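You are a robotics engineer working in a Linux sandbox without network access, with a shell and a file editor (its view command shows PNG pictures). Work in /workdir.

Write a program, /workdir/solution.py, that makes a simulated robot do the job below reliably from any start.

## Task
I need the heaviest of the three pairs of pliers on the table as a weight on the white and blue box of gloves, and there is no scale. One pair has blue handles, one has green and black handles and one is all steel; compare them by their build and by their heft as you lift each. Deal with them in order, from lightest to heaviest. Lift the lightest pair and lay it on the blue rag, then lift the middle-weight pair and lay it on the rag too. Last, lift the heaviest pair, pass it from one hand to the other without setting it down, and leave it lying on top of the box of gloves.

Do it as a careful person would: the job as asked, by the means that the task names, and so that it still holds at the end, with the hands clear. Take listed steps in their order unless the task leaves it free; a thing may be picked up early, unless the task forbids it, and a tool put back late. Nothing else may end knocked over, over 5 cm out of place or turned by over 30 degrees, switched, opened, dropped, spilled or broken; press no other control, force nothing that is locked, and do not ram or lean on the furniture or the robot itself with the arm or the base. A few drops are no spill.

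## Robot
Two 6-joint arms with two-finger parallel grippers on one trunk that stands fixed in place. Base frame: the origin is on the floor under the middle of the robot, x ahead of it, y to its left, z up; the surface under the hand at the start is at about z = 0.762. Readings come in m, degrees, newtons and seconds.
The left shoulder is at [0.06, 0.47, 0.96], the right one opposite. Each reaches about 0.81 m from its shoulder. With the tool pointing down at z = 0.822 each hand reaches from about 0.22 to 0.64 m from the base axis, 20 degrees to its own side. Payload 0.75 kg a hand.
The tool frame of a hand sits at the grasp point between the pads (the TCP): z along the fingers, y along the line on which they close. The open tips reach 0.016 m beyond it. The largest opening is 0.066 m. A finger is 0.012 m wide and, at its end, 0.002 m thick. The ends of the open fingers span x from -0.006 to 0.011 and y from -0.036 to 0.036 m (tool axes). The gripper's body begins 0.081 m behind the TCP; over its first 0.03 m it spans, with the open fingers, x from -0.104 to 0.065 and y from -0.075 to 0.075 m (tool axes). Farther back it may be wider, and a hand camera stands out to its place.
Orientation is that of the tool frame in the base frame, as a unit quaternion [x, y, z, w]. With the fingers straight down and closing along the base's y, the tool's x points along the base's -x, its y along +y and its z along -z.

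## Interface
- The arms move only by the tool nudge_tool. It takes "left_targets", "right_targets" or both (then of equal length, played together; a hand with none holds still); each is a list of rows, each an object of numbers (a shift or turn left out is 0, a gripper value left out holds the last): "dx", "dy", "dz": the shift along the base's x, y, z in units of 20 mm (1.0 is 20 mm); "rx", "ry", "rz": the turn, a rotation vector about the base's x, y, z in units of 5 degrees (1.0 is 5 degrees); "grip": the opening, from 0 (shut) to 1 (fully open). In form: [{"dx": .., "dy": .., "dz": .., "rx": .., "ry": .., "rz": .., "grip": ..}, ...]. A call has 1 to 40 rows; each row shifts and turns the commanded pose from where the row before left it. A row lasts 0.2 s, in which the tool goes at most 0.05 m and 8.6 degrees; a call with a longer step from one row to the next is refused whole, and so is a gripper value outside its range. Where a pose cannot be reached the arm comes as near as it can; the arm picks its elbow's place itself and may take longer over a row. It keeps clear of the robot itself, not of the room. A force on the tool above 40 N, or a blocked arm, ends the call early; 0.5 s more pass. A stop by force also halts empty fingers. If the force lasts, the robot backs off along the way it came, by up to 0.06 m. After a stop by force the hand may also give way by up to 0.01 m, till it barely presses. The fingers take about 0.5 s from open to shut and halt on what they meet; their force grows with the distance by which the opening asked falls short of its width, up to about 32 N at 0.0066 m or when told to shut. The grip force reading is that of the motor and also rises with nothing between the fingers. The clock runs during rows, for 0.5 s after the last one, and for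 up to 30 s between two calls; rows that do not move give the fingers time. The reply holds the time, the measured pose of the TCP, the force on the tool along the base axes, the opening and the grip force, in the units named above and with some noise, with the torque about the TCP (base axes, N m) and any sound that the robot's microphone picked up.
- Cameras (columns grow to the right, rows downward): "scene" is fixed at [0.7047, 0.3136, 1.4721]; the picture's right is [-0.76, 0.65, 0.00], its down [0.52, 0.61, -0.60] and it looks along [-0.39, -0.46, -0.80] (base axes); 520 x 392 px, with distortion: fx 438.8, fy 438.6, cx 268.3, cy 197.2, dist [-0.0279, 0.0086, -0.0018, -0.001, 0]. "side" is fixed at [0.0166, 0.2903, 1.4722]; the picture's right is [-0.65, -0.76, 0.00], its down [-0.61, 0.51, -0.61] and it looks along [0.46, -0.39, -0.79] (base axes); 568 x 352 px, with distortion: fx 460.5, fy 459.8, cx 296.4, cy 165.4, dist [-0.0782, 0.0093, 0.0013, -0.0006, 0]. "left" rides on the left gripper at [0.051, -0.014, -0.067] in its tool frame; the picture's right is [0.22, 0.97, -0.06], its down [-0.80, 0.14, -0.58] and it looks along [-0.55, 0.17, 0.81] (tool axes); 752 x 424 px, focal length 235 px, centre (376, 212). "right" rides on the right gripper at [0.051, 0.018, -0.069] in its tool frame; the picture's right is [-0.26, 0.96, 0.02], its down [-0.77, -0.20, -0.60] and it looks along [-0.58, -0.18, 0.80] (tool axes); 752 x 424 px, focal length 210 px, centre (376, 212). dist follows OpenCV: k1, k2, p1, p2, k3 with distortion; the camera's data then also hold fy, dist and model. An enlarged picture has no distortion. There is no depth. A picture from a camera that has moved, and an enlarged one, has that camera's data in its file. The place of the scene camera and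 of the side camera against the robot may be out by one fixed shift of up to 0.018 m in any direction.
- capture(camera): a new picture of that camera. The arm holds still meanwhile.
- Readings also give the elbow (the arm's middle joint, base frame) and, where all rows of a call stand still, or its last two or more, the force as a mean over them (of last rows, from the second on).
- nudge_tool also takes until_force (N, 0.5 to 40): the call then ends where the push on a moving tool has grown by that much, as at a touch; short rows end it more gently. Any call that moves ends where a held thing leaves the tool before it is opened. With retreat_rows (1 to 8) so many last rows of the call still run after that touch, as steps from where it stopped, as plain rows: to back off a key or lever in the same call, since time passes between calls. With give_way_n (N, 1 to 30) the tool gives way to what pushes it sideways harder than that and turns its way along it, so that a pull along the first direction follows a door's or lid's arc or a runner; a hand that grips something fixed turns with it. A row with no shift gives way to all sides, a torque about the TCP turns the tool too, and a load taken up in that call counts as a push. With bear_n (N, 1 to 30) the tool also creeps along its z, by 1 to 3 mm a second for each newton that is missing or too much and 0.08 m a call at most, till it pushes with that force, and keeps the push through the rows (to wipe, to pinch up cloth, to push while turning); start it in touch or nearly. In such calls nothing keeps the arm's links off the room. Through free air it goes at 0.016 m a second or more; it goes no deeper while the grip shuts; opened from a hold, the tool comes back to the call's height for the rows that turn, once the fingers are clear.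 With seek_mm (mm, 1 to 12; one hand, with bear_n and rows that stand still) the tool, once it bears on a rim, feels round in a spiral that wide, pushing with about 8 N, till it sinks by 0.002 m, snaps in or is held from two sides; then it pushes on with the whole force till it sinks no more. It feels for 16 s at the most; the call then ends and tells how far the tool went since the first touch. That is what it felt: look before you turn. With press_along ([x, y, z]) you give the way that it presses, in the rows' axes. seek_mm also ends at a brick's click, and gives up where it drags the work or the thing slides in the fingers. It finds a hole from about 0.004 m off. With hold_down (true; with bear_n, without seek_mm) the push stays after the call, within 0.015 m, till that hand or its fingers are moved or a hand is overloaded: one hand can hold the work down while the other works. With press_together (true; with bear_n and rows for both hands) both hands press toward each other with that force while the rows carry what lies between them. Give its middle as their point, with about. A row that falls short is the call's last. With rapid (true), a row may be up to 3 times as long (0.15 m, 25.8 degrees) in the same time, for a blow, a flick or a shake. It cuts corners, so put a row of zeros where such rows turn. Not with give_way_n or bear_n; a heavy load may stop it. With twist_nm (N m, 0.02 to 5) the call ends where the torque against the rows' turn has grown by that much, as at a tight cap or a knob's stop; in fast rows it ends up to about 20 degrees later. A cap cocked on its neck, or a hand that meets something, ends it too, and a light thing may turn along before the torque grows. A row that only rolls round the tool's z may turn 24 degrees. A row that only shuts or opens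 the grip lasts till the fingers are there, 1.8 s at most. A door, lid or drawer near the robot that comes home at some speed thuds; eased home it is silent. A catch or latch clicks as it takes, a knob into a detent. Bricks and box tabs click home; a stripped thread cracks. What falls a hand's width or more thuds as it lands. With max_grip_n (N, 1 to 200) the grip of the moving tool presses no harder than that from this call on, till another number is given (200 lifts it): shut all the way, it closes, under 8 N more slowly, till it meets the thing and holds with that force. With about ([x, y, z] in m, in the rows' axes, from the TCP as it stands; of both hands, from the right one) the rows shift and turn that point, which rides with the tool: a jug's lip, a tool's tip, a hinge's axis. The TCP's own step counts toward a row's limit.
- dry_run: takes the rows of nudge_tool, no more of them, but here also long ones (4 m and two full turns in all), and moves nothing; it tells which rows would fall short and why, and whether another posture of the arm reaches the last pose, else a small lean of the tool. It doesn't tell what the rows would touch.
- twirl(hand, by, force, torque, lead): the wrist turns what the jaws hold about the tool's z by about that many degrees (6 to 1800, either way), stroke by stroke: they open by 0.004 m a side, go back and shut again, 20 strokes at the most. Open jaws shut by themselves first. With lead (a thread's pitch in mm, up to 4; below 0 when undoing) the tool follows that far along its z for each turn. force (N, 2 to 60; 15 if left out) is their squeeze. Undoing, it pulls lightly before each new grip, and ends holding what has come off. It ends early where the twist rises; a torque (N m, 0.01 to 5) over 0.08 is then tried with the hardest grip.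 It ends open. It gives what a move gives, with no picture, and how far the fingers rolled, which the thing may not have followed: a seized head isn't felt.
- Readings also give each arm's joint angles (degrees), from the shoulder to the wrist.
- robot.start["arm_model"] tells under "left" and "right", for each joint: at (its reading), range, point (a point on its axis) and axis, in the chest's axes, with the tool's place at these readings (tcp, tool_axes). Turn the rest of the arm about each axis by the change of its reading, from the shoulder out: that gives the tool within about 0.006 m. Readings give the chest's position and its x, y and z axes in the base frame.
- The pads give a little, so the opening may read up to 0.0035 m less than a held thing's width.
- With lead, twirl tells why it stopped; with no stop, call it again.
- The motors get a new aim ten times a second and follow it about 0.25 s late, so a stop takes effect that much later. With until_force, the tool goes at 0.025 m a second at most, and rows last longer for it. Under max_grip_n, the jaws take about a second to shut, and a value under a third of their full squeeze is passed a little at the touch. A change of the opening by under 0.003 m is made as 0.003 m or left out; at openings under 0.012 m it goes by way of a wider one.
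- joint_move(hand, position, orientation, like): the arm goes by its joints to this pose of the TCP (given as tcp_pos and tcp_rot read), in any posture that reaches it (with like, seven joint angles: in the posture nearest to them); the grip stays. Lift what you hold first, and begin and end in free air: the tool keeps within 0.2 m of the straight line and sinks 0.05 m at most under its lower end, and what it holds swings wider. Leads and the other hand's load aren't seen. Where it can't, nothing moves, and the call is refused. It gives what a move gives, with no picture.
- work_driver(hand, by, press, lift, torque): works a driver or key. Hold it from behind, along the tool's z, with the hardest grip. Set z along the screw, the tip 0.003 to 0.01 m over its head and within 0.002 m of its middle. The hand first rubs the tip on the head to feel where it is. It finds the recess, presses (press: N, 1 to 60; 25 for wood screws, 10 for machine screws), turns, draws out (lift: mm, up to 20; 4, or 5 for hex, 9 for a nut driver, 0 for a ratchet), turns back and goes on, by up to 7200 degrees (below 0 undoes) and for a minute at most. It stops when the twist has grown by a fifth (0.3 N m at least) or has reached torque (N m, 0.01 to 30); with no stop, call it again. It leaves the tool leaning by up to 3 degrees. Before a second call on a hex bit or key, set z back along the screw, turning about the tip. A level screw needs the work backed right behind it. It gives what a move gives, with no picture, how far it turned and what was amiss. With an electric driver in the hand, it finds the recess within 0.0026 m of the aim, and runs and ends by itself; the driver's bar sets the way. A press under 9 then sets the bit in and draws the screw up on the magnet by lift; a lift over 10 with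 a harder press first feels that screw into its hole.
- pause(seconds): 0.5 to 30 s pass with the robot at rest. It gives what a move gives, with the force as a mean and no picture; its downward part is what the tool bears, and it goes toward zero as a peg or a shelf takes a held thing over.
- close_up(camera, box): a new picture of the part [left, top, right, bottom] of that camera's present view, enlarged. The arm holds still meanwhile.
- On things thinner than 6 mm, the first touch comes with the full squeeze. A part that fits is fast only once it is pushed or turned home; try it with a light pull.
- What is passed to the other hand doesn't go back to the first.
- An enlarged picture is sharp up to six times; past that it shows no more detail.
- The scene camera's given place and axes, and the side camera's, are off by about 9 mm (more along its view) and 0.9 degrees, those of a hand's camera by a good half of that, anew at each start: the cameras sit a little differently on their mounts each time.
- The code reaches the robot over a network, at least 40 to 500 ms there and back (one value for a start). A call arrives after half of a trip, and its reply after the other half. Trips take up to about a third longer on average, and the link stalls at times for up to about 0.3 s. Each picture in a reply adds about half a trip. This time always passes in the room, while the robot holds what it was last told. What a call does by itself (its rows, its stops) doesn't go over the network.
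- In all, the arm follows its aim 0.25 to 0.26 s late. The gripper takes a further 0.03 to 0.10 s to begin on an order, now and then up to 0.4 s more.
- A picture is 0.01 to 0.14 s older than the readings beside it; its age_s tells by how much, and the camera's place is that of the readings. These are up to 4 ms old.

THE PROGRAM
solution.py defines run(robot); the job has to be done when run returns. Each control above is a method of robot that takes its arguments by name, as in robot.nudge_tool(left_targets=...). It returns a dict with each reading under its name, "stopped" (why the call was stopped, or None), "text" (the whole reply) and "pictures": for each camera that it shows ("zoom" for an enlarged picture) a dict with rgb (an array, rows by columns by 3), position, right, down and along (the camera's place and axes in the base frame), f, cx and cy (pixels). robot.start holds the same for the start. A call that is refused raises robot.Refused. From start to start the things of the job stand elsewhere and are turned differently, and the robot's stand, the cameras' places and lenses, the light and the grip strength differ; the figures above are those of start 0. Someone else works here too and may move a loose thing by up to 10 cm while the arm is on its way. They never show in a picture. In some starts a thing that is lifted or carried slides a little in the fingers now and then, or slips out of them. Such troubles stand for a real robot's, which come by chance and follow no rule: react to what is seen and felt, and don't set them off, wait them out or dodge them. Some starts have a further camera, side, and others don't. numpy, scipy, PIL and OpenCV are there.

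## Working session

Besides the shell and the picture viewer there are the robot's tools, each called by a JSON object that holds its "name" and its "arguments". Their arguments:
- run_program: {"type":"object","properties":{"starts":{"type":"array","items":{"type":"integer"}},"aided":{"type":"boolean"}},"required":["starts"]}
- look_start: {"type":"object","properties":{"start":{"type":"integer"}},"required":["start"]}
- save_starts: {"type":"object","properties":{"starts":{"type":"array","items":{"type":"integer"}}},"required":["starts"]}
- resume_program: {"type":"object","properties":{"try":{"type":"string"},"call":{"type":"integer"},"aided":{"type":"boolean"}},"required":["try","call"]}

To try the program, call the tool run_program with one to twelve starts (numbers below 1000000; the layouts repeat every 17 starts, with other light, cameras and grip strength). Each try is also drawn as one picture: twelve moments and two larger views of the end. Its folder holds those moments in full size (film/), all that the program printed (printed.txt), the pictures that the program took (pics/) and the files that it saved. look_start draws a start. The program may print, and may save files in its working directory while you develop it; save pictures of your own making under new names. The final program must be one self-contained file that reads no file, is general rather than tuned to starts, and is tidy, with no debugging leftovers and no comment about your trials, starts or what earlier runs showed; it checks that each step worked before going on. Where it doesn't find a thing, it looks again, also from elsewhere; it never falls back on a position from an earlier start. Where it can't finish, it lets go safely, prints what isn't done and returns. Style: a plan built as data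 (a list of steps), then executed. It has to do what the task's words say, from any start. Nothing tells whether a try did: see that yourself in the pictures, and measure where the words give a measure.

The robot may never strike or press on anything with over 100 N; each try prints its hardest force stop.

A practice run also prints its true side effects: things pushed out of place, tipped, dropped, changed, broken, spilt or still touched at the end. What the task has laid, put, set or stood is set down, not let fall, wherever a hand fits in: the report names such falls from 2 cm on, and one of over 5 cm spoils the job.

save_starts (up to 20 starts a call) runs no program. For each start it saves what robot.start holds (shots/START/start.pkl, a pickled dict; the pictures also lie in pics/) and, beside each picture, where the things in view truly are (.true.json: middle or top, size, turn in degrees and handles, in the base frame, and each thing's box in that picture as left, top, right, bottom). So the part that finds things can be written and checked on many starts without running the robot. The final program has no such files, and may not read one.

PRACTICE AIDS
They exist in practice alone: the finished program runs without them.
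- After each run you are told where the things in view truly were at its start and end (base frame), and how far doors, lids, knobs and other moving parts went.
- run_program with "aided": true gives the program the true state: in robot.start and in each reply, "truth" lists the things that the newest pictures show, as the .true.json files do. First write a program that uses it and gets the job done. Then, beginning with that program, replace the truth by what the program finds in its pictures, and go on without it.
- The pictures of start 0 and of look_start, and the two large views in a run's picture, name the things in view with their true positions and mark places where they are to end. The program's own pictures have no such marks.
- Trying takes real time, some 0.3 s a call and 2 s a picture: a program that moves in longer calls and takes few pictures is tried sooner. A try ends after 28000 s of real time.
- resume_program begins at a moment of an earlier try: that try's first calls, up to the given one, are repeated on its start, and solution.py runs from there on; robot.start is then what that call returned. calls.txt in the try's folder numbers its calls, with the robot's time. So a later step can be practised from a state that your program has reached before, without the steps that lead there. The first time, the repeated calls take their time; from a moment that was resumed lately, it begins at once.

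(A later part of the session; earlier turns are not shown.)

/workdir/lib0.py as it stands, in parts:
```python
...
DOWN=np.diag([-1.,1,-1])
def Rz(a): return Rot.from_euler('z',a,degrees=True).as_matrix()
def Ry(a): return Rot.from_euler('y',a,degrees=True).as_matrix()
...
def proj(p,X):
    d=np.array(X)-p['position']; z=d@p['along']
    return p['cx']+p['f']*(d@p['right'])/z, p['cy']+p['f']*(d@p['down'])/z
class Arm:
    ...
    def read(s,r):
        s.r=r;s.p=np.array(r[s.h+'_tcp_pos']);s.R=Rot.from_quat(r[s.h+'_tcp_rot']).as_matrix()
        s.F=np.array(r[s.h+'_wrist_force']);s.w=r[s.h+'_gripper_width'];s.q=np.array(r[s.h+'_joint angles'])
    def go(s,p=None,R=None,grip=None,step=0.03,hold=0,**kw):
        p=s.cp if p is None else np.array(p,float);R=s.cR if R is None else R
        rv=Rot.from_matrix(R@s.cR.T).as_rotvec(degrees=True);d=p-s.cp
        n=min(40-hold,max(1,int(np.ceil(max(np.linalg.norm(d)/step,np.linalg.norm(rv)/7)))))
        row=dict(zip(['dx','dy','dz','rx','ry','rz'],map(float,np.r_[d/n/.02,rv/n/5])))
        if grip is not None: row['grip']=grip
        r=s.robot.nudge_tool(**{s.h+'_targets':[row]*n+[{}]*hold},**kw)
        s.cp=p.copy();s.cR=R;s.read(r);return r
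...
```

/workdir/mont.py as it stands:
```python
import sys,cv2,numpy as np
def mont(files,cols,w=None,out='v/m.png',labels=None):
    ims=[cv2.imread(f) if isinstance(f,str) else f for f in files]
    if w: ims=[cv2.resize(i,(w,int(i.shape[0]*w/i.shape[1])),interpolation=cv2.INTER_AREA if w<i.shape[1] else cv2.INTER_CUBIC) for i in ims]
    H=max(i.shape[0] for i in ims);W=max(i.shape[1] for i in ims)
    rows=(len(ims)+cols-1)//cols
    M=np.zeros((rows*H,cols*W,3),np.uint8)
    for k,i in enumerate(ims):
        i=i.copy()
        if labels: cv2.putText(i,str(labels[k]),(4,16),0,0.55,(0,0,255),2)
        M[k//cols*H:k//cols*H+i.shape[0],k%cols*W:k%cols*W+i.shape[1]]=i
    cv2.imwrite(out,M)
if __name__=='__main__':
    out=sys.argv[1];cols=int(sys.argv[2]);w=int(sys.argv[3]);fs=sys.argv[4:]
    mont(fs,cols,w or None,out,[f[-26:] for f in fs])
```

```bash
cd /workdir; cut -c1-170 runs/005_start3/printed.txt | sed -n '1,34p' | sed 's/ w 0.0[0-9]* [0-9.]*//'; sed -n 15p runs/005_start3/printed.txt | cut -c170-500; grep -h "stopped\|above" runs/005_start3/printed.txt | cut -c120-500| head -2; ls runs/005_start3; python3 mont.py v/a.png 2 752 $(ls runs/005_start3/pics/*left.png | sed -n '3,4p;9p;11p') $(ls runs/005_start3/pics/*right.png | sed -n '4p;6p')
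```

```text
R t 2.4 p [ 0.3032 -0.3462  1.0528] err [3.2 3.8 2.8] [0.6 0.1 0.1] F [11.2  6.9  4.8] [0.09, -0.42, -0.06] 
L t 4.5 p [0.3775 0.1225 0.9527] err [-2.5  2.5  2.7] [ 0.2 -0.2 -0.1] F [-11.9  14.   -3. ] [-0.07, 0.05, -0.02] 
L t 6.1 p [0.3792 0.1204 0.9072] err [-0.8  0.4  7.2] [-0.3 -0.7 -0.1] F [ 3.6 -2.1  6.6] [0.21, 0.36, 0.0] 
L t 7.7 p [0.3791 0.1206 0.8666] err [-0.9  0.6  6.6] [-0.3 -0.7 -0.2] F [ 3.4 -2.6  7. ] [0.22, 0.35, 0.01] 
L t 9.4 p [0.3747 0.126  0.8825] err [ -5.3   6.  -17.5] [ 1.8  1.3 -0.1] F [-0.4  1.5 -9.6] [-0.39, -0.18, 0.01] 
L t 11.0 p [0.4172 0.1218 0.9006] err [-2.8  1.8  0.6] [ 0.1 -0.5 -0.1] F [-15.8  14.6  -1.9] [-0.35, -0.21, 0.03] 
L t 12.7 p [0.3801 0.0834 0.9014] err [0.1 3.4 1.4] [ 0.1 -0.5 -0.1] F [-13.7  17.9  -2. ] [-0.38, -0.13, -0.03] 
L t 14.3 p [0.3792 0.1196 0.8871] err [ -0.8  -0.4 -12.9] [ 1.5  0.9 -0.1] F [ 16.  -17.2  -1.7] [0.27, 0.33, 0.07] 
L t 17.0 p [0.3792 0.1203 0.8878] err [ -0.8   0.3 -12.2] [0.7 1.3 0.3] F [ 12.4 -13.4  -3.5] [-0.29, -0.1, 0.08] 
L t 19.6 p [0.3764 0.1229 0.8877] err [ -3.6   2.9 -12.3] [ 1.   2.6 -0. ] F [-4.3  2.5 -6.3] [-0.37, -0.25, 0.04] 
L t 22.5 p [0.4201 0.0823 0.8846] err [  0.1   2.3 -15.4] [ 0.8  1.8 -0.4] F [ 14.6 -14.2  -2.4] [0.25, 0.34, 0.01] 
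L t 26.5 p [0.4182 0.0809 0.9025] err [-1.8  0.9  2.5] [ 0.8 -0.8 -0.2] F [-18.   17.9  -2.8] [-0.25, -0.33, -0.08] 
L t 29.4 p [0.4185 0.0807 0.9021] err [-1.5  0.7  2.1] [ 1.9  0.2 -0.3] F [-12.5  14.7  -2.3] [-0.23, -0.09, -0.04] 
L t 34.8 p [0.2996 0.2502 0.898 ] err [-0.4  0.2 -2. ] [ 0.5  1.2 -0. ] F [ 10.9 -11.3  -1.3] [0.38, 0.25, -0.05] 
['stopped', 'text', 'taken', 'truth', 'pictures'] {'name': 'small blue pliers', 'centre': [0.438, -0.034, 0.759], 'size': [0.099, 0.02, 0.008], 'yaw': 85.0, 'tilt': 1, 'f
 t 37.9 p [0.4983 0.0459 0.8108] err [-1.7  5.9  0.8] [-0.4  0.4  0.1] F [-17.6  16.8   2.2] [-0.19, -0.33, -0.06] 
dn t 38.7 p [0.4983 0.0454 0.8063] err [-1.7  5.4  0.3] [-0.3  0.7  0. ] F [-16.1  15.7   3.7] [0.26, 0.11, -0.09] 
dn t 39.5 p [0.4983 0.0451 0.8025] err [-1.7  5.1  0.5] [-0.1  0.7  0. ] F [-15.   15.2   4.4] [0.35, 0.25, -0.08] 
dn t 40.4 p [0.4983 0.0448 0.799 ] err [-1.7  4.8  1. ] [-0.3  0.7  0. ] F [-13.1  13.8   4.5] [0.38, 0.22, -0.07] 
dn t 41.2 p [0.4982 0.0449 0.7944] err [-1.8  4.9  0.4] [-0.1  0.9  0. ] F [-15.1  15.6   3.9] [0.37, 0.22, -0.07] 
dn t 42.0 p [0.4984 0.0445 0.7909] err [-1.6  4.5  0.9] [-0.1  0.7  0. ] F [-13.8  14.2   4.7] [0.39, 0.22, -0.05] 
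dn t 42.9 p [0.499  0.0441 0.7881] err [-1.   4.1  2.1] [-0.4  0.5  0.1] F [-7.   7.6  5.1] [0.38, 0.21, -0.09] 
dn t 43.7 p [0.4988 0.0442 0.7831] err [-1.2  4.2  1.1] [-0.3  0.7  0. ] F [-13.   13.8   5.2] [0.37, 0.24, -0.07] 
dn t 44.6 p [0.4996 0.0437 0.7806] err [-0.4  3.7  2.6] [-0.5  0.5  0.1] F [-4.7  5.7  6.1] [0.37, 0.22, -0.08] 
dn t 45.4 p [0.4996 0.0433 0.7761] err [-0.4  3.3  2.1] [-0.5  0.4  0.1] F [-5.2  4.   5.6] [0.35, 0.23, -0.06] 
dn t 46.2 p [0.4997 0.0433 0.7745] err [-0.3  3.3  4.5] [-0.6  0.4  0.1] F [-6.9  7.8  7.8] [0.37, 0.36, -0.12] 
dn t 47.1 p [0.4999 0.043  0.7744] err [-0.1  3.   8.4] [-0.6  0.3 -0. ] F [-14.2  12.5  12. ] [0.35, 0.5, -0.16] 
dn t 47.9 p [0.5001 0.0429 0.7743] err [ 0.1  2.9 12.3] [-0.6  0.2 -0.3] F [-17.7  18.2  15.6] [0.4, 0.63, -0.25] 
dn t 48.8 p [0.5011 0.0418 0.7746] err [ 1.1  1.8 16.6] [-0.9 -0.1 -0.3] F [-13.9  15.   19.7] [0.41, 0.75, -0.34] 
dn t 49.6 p [0.5012 0.0417 0.7745] err [ 1.2  1.7 20.5] [-0.9 -0.2 -0.4] F [-20.5  20.3  22.3] [0.4, 0.86, -0.41] 
dn t 50.4 p [0.5021 0.0407 0.7744] err [ 2.1  0.7 24.4] [-1.2 -0.5 -0.4] F [-17.3  18.2  25.2] [0.34, 0.93, -0.48] 
dn t 51.4 p [0.5022 0.0404 0.7745] err [ 2.2  0.4 28.5] [-1.3 -0.6 -0.6] F [-2.9  3.   2.2] [-0.14, -0.06, -0.11] stopped in row 1 (left hand): the force on 
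up t 52.4 p [0.5017 0.0409 0.7746] err [ 1.7  0.9 24.6] [-1.2 -0.2 -0.6] F [-8.9  8.  -1.1] [-0.24, -0.33, -0.03] 
up t 53.2 p [0.5009 0.0417 0.7747] err [ 0.9  1.7 20.7] [-0.9  0.  -0.5] F [-7.8  7.8 -3.4] [-0.26, -0.33, -0.01] 
foot_top_z': [0.754, 0.764]}
': [0.099, 0.02, 0.008], 'yaw': 85.0, 'tilt': 1, 'foot_top_z': [0.754, 0.764]}
399 0.1 stopped in row 1 (left hand): the force on the tool passed its limit at 40 N (the readings are from after the stop); the commanded pose is now the measured one
calls.txt
film
film.png
log.pkl
pics
printed.txt
solution.py
```

View /workdir/v/a.png

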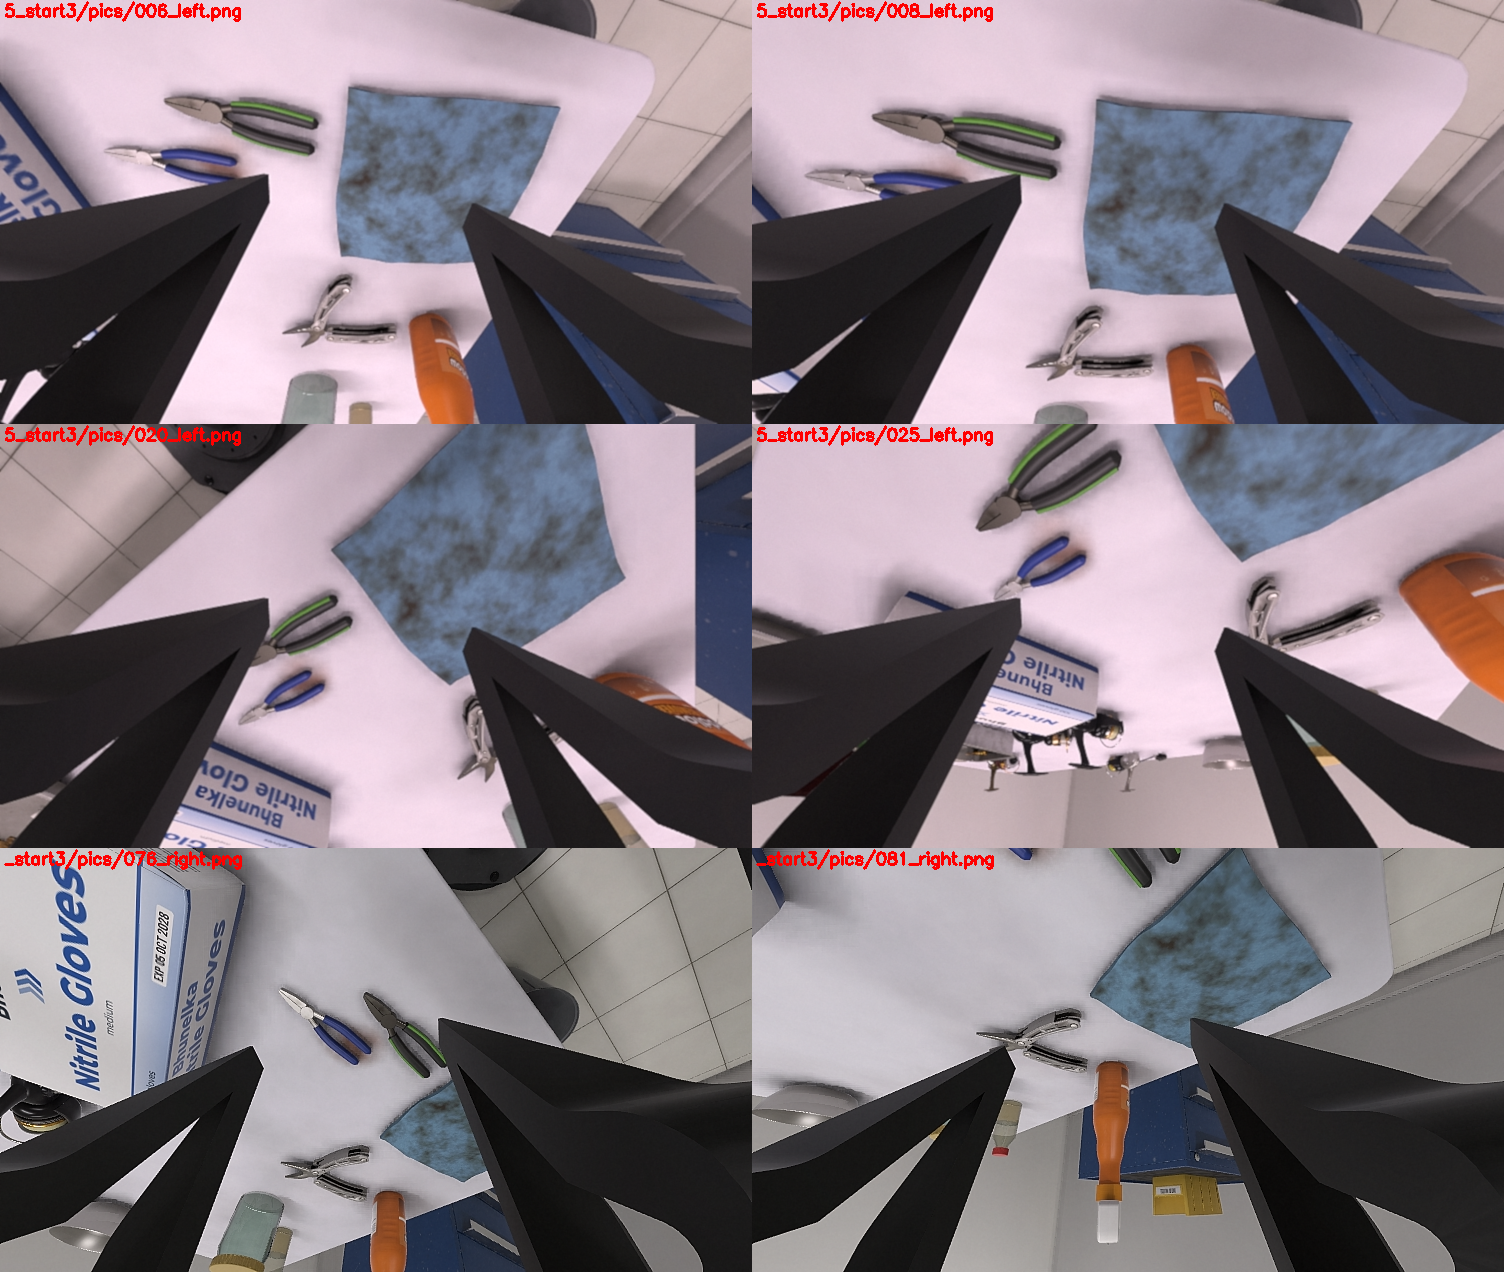

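```bash
cd /workdir; cat > an1.py <<'E'
from lib0 import *
from mont import mont
s,log=pickle.load(open('runs/005_start3/log.pkl','rb'))
T={t['name']:t for t in s['truth']}
def ortho(p,x0,x1,y0,y1,z,res):
    X,Y=np.meshgrid(np.arange(x0,x1,res),np.arange(y1,y0,-res))
    P=np.stack([X,Y,np.full_like(X,z)],-1)
    u,v=proj(p,P); bad=(P-p['position'])@p['along']<0.01
    u[bad]=-1
    return cv2.remap(p['rgb'],u.astype('f4'),v.astype('f4'),cv2.INTER_LINEAR)
ims=[]
for h,r,c in log:
    p=c['pictures'][h]
    o=ortho(p,.3,.7,-.12,.28,.760,.001)[...,::-1].copy()
    for q in T['blue rag']['corners']+[T[n]['pivot'] for n in ('small blue pliers handle','green handled pliers handle','multitool handle')]:
        cv2.circle(o,(int((q[0]-.3)*1000),int((.28-q[1])*1000)),2,(0,0,255),-1)
    ims.append(o)
sel=[0,1,2,3,7,8,9,10,11,13,15,16]
mont([ims[i] for i in sel],4,None,'v/a.png',sel)
E
python3 an1.py
```

```text
(no output)
```

View /workdir/v/a.png

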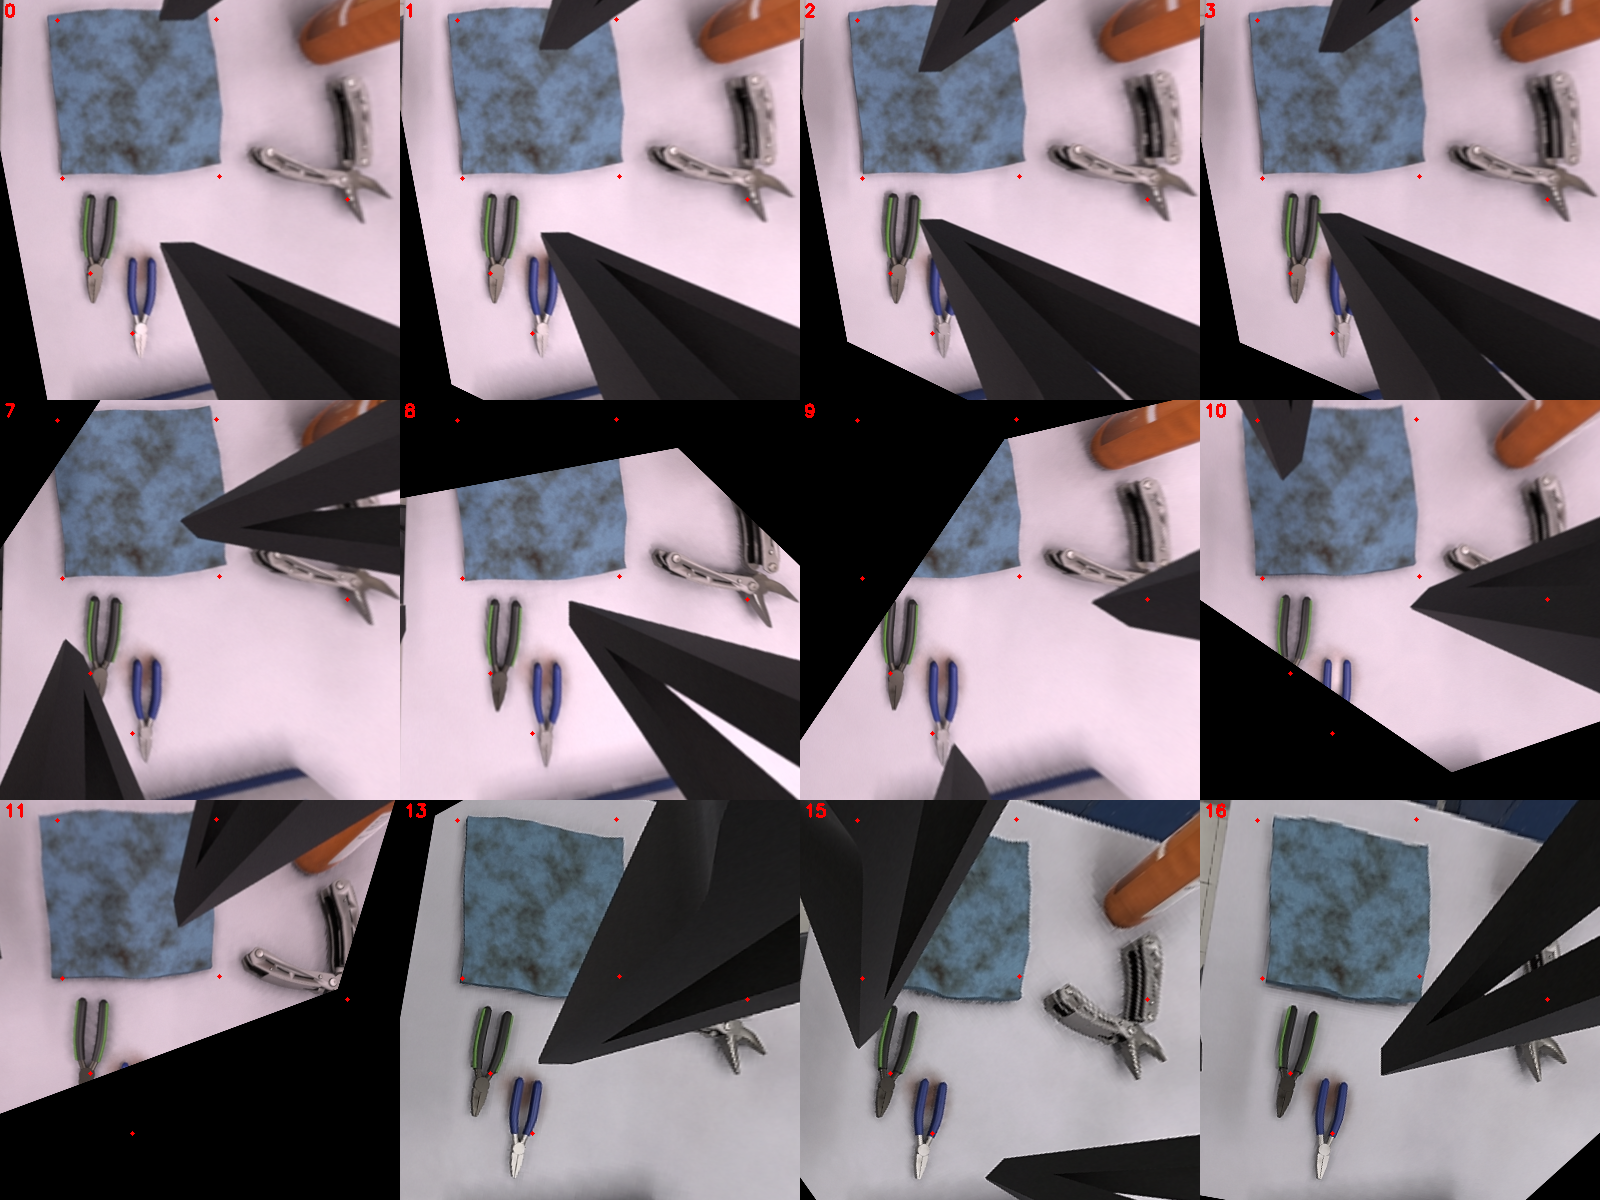

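```bash
cd /workdir; cat > an2.py <<'E'
from an1 import *
from scipy.optimize import least_squares
def adj(p,x,c):
    Q=Rot.from_rotvec(x[3:]).as_matrix(); q=dict(p)
    q['position']=c+x[:3]+Q@(p['position']-c)
    for k in('right','down','along'): q[k]=Q@p[k]
    return q
def pnp(p,c,X,uv,x0=None):
    f=lambda x:(np.stack(proj(adj(p,x,c),X),-1)-uv).ravel()
    r=least_squares(f,np.zeros(6) if x0 is None else x0,loss='cauchy',f_scale=3,x_scale=[.01]*3+[.05]*3)
    r=least_squares(f,r.x,loss='cauchy',f_scale=1,x_scale=[.01]*3+[.05]*3)
    return r.x,np.median(abs(r.fun))
h,r,c=log[0];p=c['pictures'][h];c0=np.array(r[h+'_tcp_pos'])
px=np.array([[221,163],[209,10],[48,16],[61,174],[96,272],[141,328]],float)
W=np.c_[.3+px[:,0]/1000,.28-px[:,1]/1000,np.full(6,.76)]
X=np.array(T['blue rag']['corners']+[T[n]['pivot'] for n in ('green handled pliers handle','small blue pliers handle')]);X[:,2]+=.003
x,e=pnp(p,c0,X,np.stack(proj(p,W),-1));print(x[:3]*1000,np.degrees(x[3:]),e)
# reference: scene picture
sc=s['pictures']['scene']
def hp(o):
    g=np.log(cv2.cvtColor(o,cv2.COLOR_RGB2GRAY).astype('f4')+10);return cv2.GaussianBlur(g,(0,0),1.2)
ref=hp(ortho(adj(p,x,c0),.3,.7,-.12,.28,.762,.001))
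pts=[(u,v) for u in range(60,225,16) for v in range(36,190,16)]+[(92,275),(98,205),(134,335),(138,265),(95,240),(136,300)]
for h,r,c in log:
    p=c['pictures'][h];c0=np.array(r[h+'_tcp_pos']);x=np.zeros(6)
    for S in (22,6,3):
        q=adj(p,x,c0);o=ortho(q,.3,.7,-.12,.28,.762,.001);g=cv2.copyMakeBorder(hp(o),40,40,40,40,0)
        X=[];uv=[]
        for u,v in pts:
            m=cv2.matchTemplate(g[v+40-14-S:v+40+15+S,u+40-14-S:u+40+15+S],ref[v-14:v+15,u-14:u+15],cv2.TM_CCOEFF_NORMED)
            m=cv2.resize(m,None,fx=5,fy=5,interpolation=cv2.INTER_CUBIC)
            _,mx,_,l=cv2.minMaxLoc(m)
            if mx>.88:
                du,dv=(l[0]-2)/5-S,(l[1]-2)/5-S
                X.append([.3+u/1000,.28-v/1000,.762]);uv.append(proj(q,[.3+(u+du)/1000,.28-(v+dv)/1000,.762]))
        x,e=pnp(p,c0,np.array(X),np.array(uv),x)
    R=Rot.from_quat(r[h+'_tcp_rot']).as_matrix()
    print(h,c0,np.round(r[h+'_joint angles']),'dp',np.round(x[:3]*1000,1),'rot',np.round(np.degrees(x[3:]),1),'tool dp',np.round(R.T@x[:3]*1000,1),len(X),round(e,2))
E
python3 an2.py
```

```text
[ 0.8008 -6.5837 -1.5343] [ 0.5443 -0.3995 -3.1385] 0.336535106916358
left [0.3775 0.1225 0.9527] [48. 24.  0. 77. -0. 79. 48.] dp [ 0.6 -6.9 -1.9] rot [ 0.6 -0.5 -3.1] tool dp [-0.6 -6.9  1.9] 116 0.07
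left [0.3792 0.1204 0.9072] [48. 26.  0. 82. -0. 71. 48.] dp [ 0.1 -6.5 -2.3] rot [ 0.5 -0.5 -3.3] tool dp [-0.1 -6.5  2.3] 100 0.26
left [0.3791 0.1206 0.8666] [48. 29.  0. 86. -0. 64. 48.] dp [ 0.  -6.8 -2.4] rot [ 0.5 -0.3 -3.4] tool dp [-0.  -6.7  2.4] 91 0.38
left [0.3747 0.126  0.8825] [48. 29.  0. 84. -0. 70. 48.] dp [ 0.4 -6.6 -2.4] rot [ 0.5 -0.2 -3.3] tool dp [-0.5 -6.7  2.1] 99 0.33
left [0.4172 0.1218 0.9006] [44. 32.  0. 74. -0. 74. 44.] dp [ 0.2 -6.1 -2.2] rot [ 0.4 -0.4 -3.3] tool dp [-0.2 -6.1  2.2] 93 0.39
left [0.3801 0.0834 0.9014] [50. 33.  0. 73. -0. 74. 50.] dp [ 0.1 -6.9 -2.9] rot [ 0.5 -0.7 -3.2] tool dp [-0.1 -6.9  2.9] 89 0.31
left [0.3792 0.1196 0.8871] [48. 29.  0. 81. -0. 71. 48.] dp [ 0.3 -7.  -2.5] rot [ 0.6 -0.3 -3.2] tool dp [-0.3 -7.   2.3] 96 0.31
left [0.3792 0.1203 0.8878] [47. 29.  0. 82.  0. 71.  2.] dp [-2.  -5.  -1.9] rot [ 0.7 -0.2 -3.4] tool dp [-2.1 -4.9  1.9] 84 0.33
left [0.3764 0.1229 0.8877] [ 47.  29.   0.  82.   1.  72. -44.] dp [-2.  -1.3 -1.2] rot [ 0.5 -0.1 -3.4] tool dp [-1.4 -1.9  1.2] 69 0.49
left [0.4201 0.0823 0.8846] [47. 26.  0. 91. -0. 40.  2.] dp [-2.6 -5.3 -0.6] rot [ 1.  -0.8 -3.8] tool dp [-1.6 -5.5  1.4] 30 0.36
left [0.4182 0.0809 0.9025] [48. 39.  0. 62. -1. 80. 93.] dp [ 3.4 -6.5 -1.9] rot [ 0.4 -0.5 -3. ] tool dp [ 2.2 -7.   1.9] 89 0.37
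left [0.4185 0.0807 0.9021] [ 48.  40.   0.  60.  -1.  82. 148.] dp [ 5.7 -4.  -2.8] rot [ 0.6 -0.9 -2.6] tool dp [ 5.  -5.   2.6] 85 0.49
left [0.2996 0.2502 0.898 ] [ 42.   3.   0. 119.   0.  59.  -3.] dp [-2.4 -4.3 -0.8] rot [ 1.1 -0.2 -3.7] tool dp [-1.3 -4.7  0.8] 104 0.32
right [ 0.3616 -0.0479  0.9494] [54. 34.  0. 60.  0. 85. 54.] dp [  1.8   8.4 -10.7] rot [ 0.3 -4.1  4.2] tool dp [-1.8  8.4 10.8] 81 0.36
right [ 0.3619 -0.0469  0.9148] [54. 35.  0. 65.  0. 78. 54.] dp [  1.7   8.7 -10. ] rot [ 0.2 -4.2  4.6] tool dp [-1.6  8.6 10.1] 70 0.41
right [ 0.3601 -0.0491  0.9096] [54. 36.  0. 65.  1. 79.  9.] dp [  0.3  11.7 -12.2] rot [ 0.2 -4.5  4.5] tool dp [-8.7  7.9 12.3] 51 0.38
right [ 0.3609 -0.0479  0.9089] [ 54.  37.   0.  64.   1.  80. -36.] dp [ -2.    8.4 -11.3] rot [ 0.8 -4.4  4.6] tool dp [-8.4  1.8 11.3] 97 0.22
right [0.4215 0.0378 0.9064] [56. 43.  0. 57. -4. 56. 12.] dp [-2.8 13.3 -4.2] rot [-0.1 -5.   4.4] tool dp [-5.2 11.3  7.1] 95 0.3
right [ 0.3621 -0.048   0.8913] [55. 38.  0. 65. -1. 78. 99.] dp [ 1.6 11.5 -4.7] rot [-1.2 -3.   4.5] tool dp [6.9 9.5 4.3] 14 0.71
```

{"name": "save_starts", "arguments": {"starts": [17,18,19,20,21,22,23,24,25,26,27,28,29,30,31,32,33,1000,50001,777777]}}

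```text
shots/17: start.pkl, pics/000_scene.true.json, pics/000_right.true.json, pics/000_left.true.json, pics/000_side.true.json
shots/18: start.pkl, pics/000_scene.true.json, pics/000_right.true.json, pics/000_left.true.json, pics/000_side.true.json
shots/19: start.pkl, pics/000_scene.true.json, pics/000_right.true.json, pics/000_left.true.json, pics/000_side.true.json
shots/20: start.pkl, pics/000_scene.true.json, pics/000_right.true.json, pics/000_left.true.json, pics/000_side.true.json
shots/21: start.pkl, pics/000_scene.true.json, pics/000_right.true.json, pics/000_left.true.json, pics/000_side.true.json
shots/22: start.pkl, pics/000_scene.true.json, pics/000_right.true.json, pics/000_left.true.json, pics/000_side.true.json
shots/23: start.pkl, pics/000_scene.true.json, pics/000_right.true.json, pics/000_left.true.json, pics/000_side.true.json
shots/24: start.pkl, pics/000_scene.true.json, pics/000_right.true.json, pics/000_left.true.json, pics/000_side.true.json
shots/25: start.pkl, pics/000_scene.true.json, pics/000_right.true.json, pics/000_left.true.json, pics/000_side.true.json
shots/26: start.pkl, pics/000_scene.true.json, pics/000_right.true.json, pics/000_left.true.json, pics/000_side.true.json
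shots/27: start.pkl, pics/000_scene.true.json, pics/000_right.true.json, pics/000_left.true.json, pics/000_side.true.json
shots/28: start.pkl, pics/000_scene.true.json, pics/000_right.true.json, pics/000_left.true.json, pics/000_side.true.json
shots/29: start.pkl, pics/000_scene.true.json, pics/000_right.true.json, pics/000_left.true.json, pics/000_side.true.json
shots/30: start.pkl, pics/000_scene.true.json, pics/000_right.true.json, pics/000_left.true.json, pics/000_side.true.json
shots/31: start.pkl, pics/000_scene.true.json, pics/000_right.true.json, pics/000_left.true.json, pics/000_side.true.json
shots/32: start.pkl, pics/000_scene.true.json, pics/000_right.true.json, pics/000_left.true.json, pics/000_side.true.json
shots/33: start.pkl, pics/000_scene.true.json, pics/000_right.true.json, pics/000_left.true.json, pics/000_side.true.json
shots/1000: start.pkl, pics/000_scene.true.json, pics/000_right.true.json, pics/000_left.true.json, pics/000_side.true.json
shots/50001: start.pkl, pics/000_scene.true.json, pics/000_right.true.json, pics/000_left.true.json, pics/000_side.true.json
shots/777777: start.pkl, pics/000_scene.true.json, pics/000_right.true.json, pics/000_left.true.json, pics/000_side.true.json
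```

```bash
cd /workdir; cat > summ2.py <<'E'
import json,glob,pickle,sys,os
for s in sorted((int(x) for x in os.listdir('shots')),key=lambda x:(x%17,x)):
    if s<17: continue
    T={}
    for f in glob.glob(f'shots/{s}/pics/*.true.json'):
        for t in json.load(open(f))['things']: T[t['name']]=t
    st=pickle.load(open(f'shots/{s}/start.pkl','rb'))
    print(s,s%17,'side' in st['pictures'],st['pictures']['scene']['position'].round(2),[(T[n]['size'][0],T[n]['tilt']) for n in ['small blue pliers','green handled pliers','multitool pliers','box of nitrile gloves']],T['multitool pliers']['centre'],T['multitool pliers']['yaw'])
E
python3 summ2.py
```

```text
17 0 True [-0.04  0.43  1.33] [(0.099, 1), (0.107, 1), (0.113, 0), (0.215, 0)] [0.563, 0.122, 0.77] 77.0
18 1 True [0.65 0.33 1.5 ] [(0.099, 1), (0.107, 1), (0.113, 0), (0.215, 0)] [0.564, 0.022, 0.773] 139.0
19 2 True [-0.38  0.55  1.58] [(0.099, 1), (0.107, 1), (0.113, 0), (0.215, 0)] [0.517, 0.126, 0.774] 24.0
20 3 True [ 1.16 -0.45  1.59] [(0.099, 1), (0.107, 1), (0.113, 0), (0.215, 0)] [0.619, 0.088, 0.763] 118.0
21 4 True [-0.1   0.42  1.34] [(0.099, 1), (0.107, 1), (0.113, 0), (0.215, 0)] [0.525, 0.092, 0.768] 2.0
50001 4 True [-0.12  0.46  1.29] [(0.099, 1), (0.107, 1), (0.113, 0), (0.215, 0)] [0.525, 0.092, 0.768] 2.0
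22 5 True [0.9  0.47 1.73] [(0.099, 1), (0.107, 1), (0.113, 0), (0.215, 0)] [0.455, 0.1, 0.773] 107.0
23 6 True [ 0.66 -0.38  1.51] [(0.099, 1), (0.107, 1), (0.113, 0), (0.215, 0)] [0.626, 0.097, 0.771] -167.0
24 7 True [ 0.88 -0.06  1.46] [(0.099, 1), (0.107, 1), (0.113, 0), (0.215, 0)] [0.601, 0.126, 0.769] 86.0
25 8 True [0.73 0.48 1.35] [(0.099, 1), (0.107, 1), (0.113, 0), (0.215, 0)] [0.589, -0.005, 0.773] 105.0
26 9 True [ 1.1  -0.36  1.67] [(0.099, 1), (0.107, 1), (0.113, 0), (0.215, 0)] [0.58, 0.104, 0.764] 122.0
27 10 True [0.81 0.14 1.39] [(0.099, 1), (0.107, 1), (0.113, 0), (0.215, 0)] [0.593, -0.257, 0.767] 75.0
777777 10 True [0.79 0.01 1.5 ] [(0.099, 1), (0.107, 1), (0.113, 0), (0.215, 0)] [0.593, -0.257, 0.767] 75.0
28 11 True [ 0.88 -0.43  1.28] [(0.099, 1), (0.107, 1), (0.113, 0), (0.215, 0)] [0.575, 0.044, 0.773] 108.0
29 12 True [ 0.89 -0.43  1.41] [(0.099, 1), (0.107, 1), (0.113, 0), (0.215, 0)] [0.606, 0.056, 0.764] 152.0
30 13 True [1.02 0.33 1.33] [(0.099, 1), (0.107, 1), (0.113, 0), (0.215, 0)] [0.582, 0.303, 0.769] 37.0
31 14 True [ 0.73 -0.36  1.43] [(0.099, 1), (0.107, 1), (0.113, 0), (0.215, 0)] [0.561, 0.085, 0.77] -92.0
1000 14 True [ 0.7  -0.25  1.52] [(0.099, 1), (0.107, 1), (0.113, 0), (0.215, 0)] [0.561, 0.086, 0.77] -92.0
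32 15 True [ 1.   -0.24  1.78] [(0.099, 1), (0.107, 1), (0.113, 0), (0.215, 0)] [0.545, 0.062, 0.765] -180.0
33 16 True [ 0.76 -0.09  1.46] [(0.099, 1), (0.107, 1), (0.113, 0), (0.215, 0)] [0.485, 0.135, 0.765] -3.0
```

```bash
cd /workdir; cat > exp2.py <<'E'
def run(robot):
    s=robot.start
    T={t['name']:t for t in s['truth']}
    L=Arm(robot,'left');R=Arm(robot,'right')
    log=[]
    R.go([0.3,-0.4,1.05])
    p=s['pictures']['left'];ct=L.R.T@(p['position']-L.p)
    def zoom(cam,p,X,half):
        u,v=proj(p,X);d=(np.array(X)-p['position'])@p['along'];hh=half*p['f']/d;hw=hh*p['rgb'].shape[1]/p['rgb'].shape[0]
        return robot.close_up(camera=cam,box=[int(max(0,u-hw)),int(max(0,v-hh)),int(u+hw),int(v+hh)])['pictures']['zoom']
    mt=(np.array(T['multitool pliers']['centre'])+T['multitool handle']['centre'])/2
    for n,X,half in [('blue',T['small blue pliers handle']['centre'],.07),('green',T['green handled pliers handle']['centre'],.075),('multi',mt,.085)]:
        Rt=Rz(-45)@Ry(12)@DOWN
        for hgt in (.34,.2):
            L.go(np.array(X)+[0,0,hgt]-Rt@ct,Rt,hold=2)
            p=robot.capture(camera='left')['pictures']['left']
            log.append((n,L.r,p,zoom('left',p,X,half)))
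    sc=s['pictures']['scene']
    X=np.array([.5,.2,.97])
    v=X-sc['position'];v/=np.linalg.norm(v)
    z=np.cross(v,[0,0,1.]);z/=np.linalg.norm(z)
    if z[1]>0: z=-z
    for k,Rt in enumerate([np.c_[v,np.cross(z,v),z],np.c_[np.cross(v,z),v,z],np.c_[np.cross(-v,z),-v,z]]):
        try:
            r=robot.joint_move(hand='left',position=list(X+z*.07+[0,0,.03]),orientation=list(Rot.from_matrix(Rt).as_quat()));L.read(r);print(L.q,L.p,r['stopped'])
            log.append(('grip',L.r,sc,zoom('scene',sc,X+[0,0,.03],.13)))
        except robot.Refused as e: print(e)
    pickle.dump((s,log),open('log.pkl','wb'))
E
cat lib0.py exp2.py > solution.py
```

```text
(no output)
```

{"name": "run_program", "arguments": {"starts": [5], "aided": true}}

```text
start 5: the program ran to its end; ended at 35 s after 25 calls; force stops 0; side effects: none; picture: runs/007_start5/film.png
truly, at the start (base frame, m): small blue pliers middle [0.335, 0.073, 0.769], turned -163.0 degrees; blue rag middle [0.332, 0.274, 0.768], its own corners [[0.238, 0.339, 0.768], [0.267, 0.184, 0.768], [0.422, 0.212, 0.771], [0.393, 0.366, 0.768]], 100% lying open; green handled pliers middle [0.264, 0.118, 0.77], turned -172.0 degrees; multitool pliers middle [0.455, 0.1, 0.773], turned 107.0 degrees; box of nitrile gloves middle [0.368, -0.088, 0.798], turned 20.0 degrees; small blue pliers handle middle [0.33, 0.061, 0.769], turned to 0.0 degrees (shut 0.0, open 32.0); green handled pliers handle middle [0.257, 0.105, 0.77], turned to 0.0 degrees (shut 0.0, open 32.0); medium flat screwdriver bit middle [0.454, -0.211, 0.77], turned 139.0 degrees; multitool handle middle [0.495, 0.136, 0.773], turned to 0.0 degrees (shut 42.0, open 0.0); folded used tissue middle [0.378, -0.263, 0.769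], its own corners [[0.369, -0.23, 0.767], [0.367, -0.231, 0.768], [0.367, -0.232, 0.768], [0.37, -0.231, 0.769]], 29% lying open; large cross screwdriver bit middle [0.463, -0.235, 0.77], turned -171.0 degrees; bit extension middle [0.477, -0.235, 0.771], turned -83.0 degrees; sandpaper sheet middle [0.538, -0.197, 0.765], its own corners [[0.532, -0.14, 0.765], [0.482, -0.206, 0.765], [0.544, -0.254, 0.765], [0.594, -0.188, 0.765]], 100% lying open; cleaner spray middle [0.629, 0.377, 0.877], turned -158.0 degrees; jar lid middle [0.638, 0.157, 0.86], turned -130.0 degrees; greasy tissue shred middle [0.532, -0.243, 0.766], turned 1.0 degrees
truly, at the end (base frame, m): small blue pliers middle [0.335, 0.073, 0.769], turned -163.0 degrees; blue rag middle [0.332, 0.274, 0.768], its own corners [[0.238, 0.339, 0.768], [0.267, 0.184, 0.768], [0.422, 0.212, 0.771], [0.393, 0.366, 0.768]], 100% lying open; green handled pliers middle [0.264, 0.118, 0.77], turned -172.0 degrees; multitool pliers middle [0.455, 0.1, 0.773], turned 107.0 degrees; box of nitrile gloves middle [0.368, -0.088, 0.798], turned 20.0 degrees; jar lid middle [0.638, 0.157, 0.86], turned -130.0 degrees; multitool handle middle [0.495, 0.136, 0.773], turned to 0.0 degrees (shut 42.0, open 0.0); waste oil jar middle [0.638, 0.157, 0.814], turned -130.0 degrees; small blue pliers handle middle [0.33, 0.061, 0.769], turned to 0.0 degrees (shut 0.0, open 32.0); greasy tissue shred middle [0.291, -0.426, 0.77], turned -125.0 degrees; greasy tissue shred middle [0.349, -0.401, 0.77], turned -168.0 degrees; greasy tissue wad middle [0.327, -0.446, 0.77]; sandpaper strip middle [0.339, -0.425, 0.767], turned -133.0 degrees; greasy tissue shred middle [0.366, -0.431, 0.77], turned -167.0 degrees; sandpaper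 strip middle [0.306, -0.456, 0.767], turned -121.0 degrees; red screwdriver middle [0.362, -0.473, 0.773], turned -174.0 degrees
truly, parts that move: small blue pliers handle turns from 0 (shut) to 32 (open) degrees: 0 at the start, 0 to 0 on the way, 0 at the end; green handled pliers handle turns from 0 (shut) to 32 (open) degrees: 0 at the start, 0 to 0 on the way, 0 at the end; multitool handle turns from 42 (shut) to 0 (open) degrees: 0 at the start, 0 to 0 on the way, 0 at the end; black reel bail turns from 0 (shut) to 100 (open) degrees: 0 at the start, 0 to 0 on the way, 0 at the end; black reel drag knob turns from 0 (shut) to 270 (open) degrees: 90 at the start, 90 to 90 on the way, 90 at the end; black reel spool turns from 0 (shut) to 360 (open) degrees: -0 at the start, -0 to -0 on the way, -0 at the end; black reel rotor turns from 0 (shut) to 360 (open) degrees: 0 at the start, 0 to 0 on the way, 0 at the end
[ 18.5  52.6   0.   56.6  80.8 113.2 -83.5] [0.4516 0.1473 0.9945] None
[ 18.5  52.6   0.   57.2  81.1 113.4   6. ] [0.4511 0.1485 0.993 ] None
[  18.4   52.7    0.    57.2   81.1  113.4 -172.4] [0.4512 0.149  0.9927] None
```

```bash
cd /workdir; cat >> lib0.py <<'E'
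def plane_view(p,o,ex,ey,xr,yr,res):
    X,Y=np.meshgrid(np.arange(xr[0],xr[1],res),np.arange(yr[1],yr[0],-res))
    P=np.array(o)+X[...,None]*np.array(ex)+Y[...,None]*np.array(ey)
    u,v=proj(p,P); bad=(P-p['position'])@p['along']<0.01
    u[bad]=-1
    return cv2.remap(p['rgb'],u.astype('f4'),v.astype('f4'),cv2.INTER_CUBIC)
def grid(o,xr,yr,res,step=.01):
    o=o[...,::-1].copy();g=o.copy()
    for x in np.arange(np.ceil(xr[0]/step),xr[1]/step):
        u=int(round((x*step-xr[0])/res));cv2.line(g,(u,0),(u,9999),(0,0,255) if x==0 else (255,255,0),1)
    for y in np.arange(np.ceil(yr[0]/step),yr[1]/step):
        v=int(round((yr[1]-y*step)/res));cv2.line(g,(0,v),(9999,v),(0,0,255) if y==0 else (255,255,0),1)
    o=cv2.addWeighted(o,.7,g,.3,0)
    for x in np.arange(np.ceil(xr[0]/step),xr[1]/step): cv2.putText(o,str(int(round(x*step*1000))),(int((x*step-xr[0])/res)-8,10),0,.35,(0,0,255))
    for y in np.arange(np.ceil(yr[0]/step),yr[1]/step): cv2.putText(o,str(int(round(y*step*1000))),(0,int((yr[1]-y*step)/res)+4),0,.35,(0,0,255))
    return o
E
cat > an3.py <<'E'
from lib0 import *
from mont import mont
s,log=pickle.load(open('runs/007_start5/log.pkl','rb'))
ims=[]
for k,(n,r,p,z) in enumerate(log[6:]):
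    R=Rot.from_quat(r['left_tcp_rot']).as_matrix()
    z=dict(z);z['rgb']=(255*(z['rgb']/255.)**.55).astype('u1')
    xr,yr=(-.26,.06),(-.13,.13)
    ims.append(grid(plane_view(z,r['left_tcp_pos'],R[:,2],R[:,1] if k==0 else R[:,0],xr,yr,.0004),xr,yr,.0004,.02))
mont(ims[:2],2,None,'v/a.png')
print([t for t in s['truth'] if 'handle' in t['name'] and 'pivot' in t])
mont([l[3]['rgb'][...,::-1] for l in log[:6]],2,600,'v/b.png')
E
python3 an3.py
```

```text
[{'name': 'small blue pliers handle', 'centre': [0.33, 0.061, 0.769], 'moves': 'turns', 'axis': [0.02, 0.01, 1.0], 'pivot': [0.355, 0.075, 0.768], 'now': 0.0, 'shut_open': [0.0, 32.0]}, {'name': 'green handled pliers handle', 'centre': [0.257, 0.105, 0.77], 'moves': 'turns', 'axis': [0.02, 0.0, 1.0], 'pivot': [0.286, 0.117, 0.769], 'now': 0.0, 'shut_open': [0.0, 32.0]}, {'name': 'multitool handle', 'centre': [0.495, 0.136, 0.773], 'moves': 'turns', 'axis': [0.0, 0.0, 1.0], 'pivot': [0.482, 0.088, 0.773], 'now': 0.0, 'shut_open': [42.0, 0.0]}]
```

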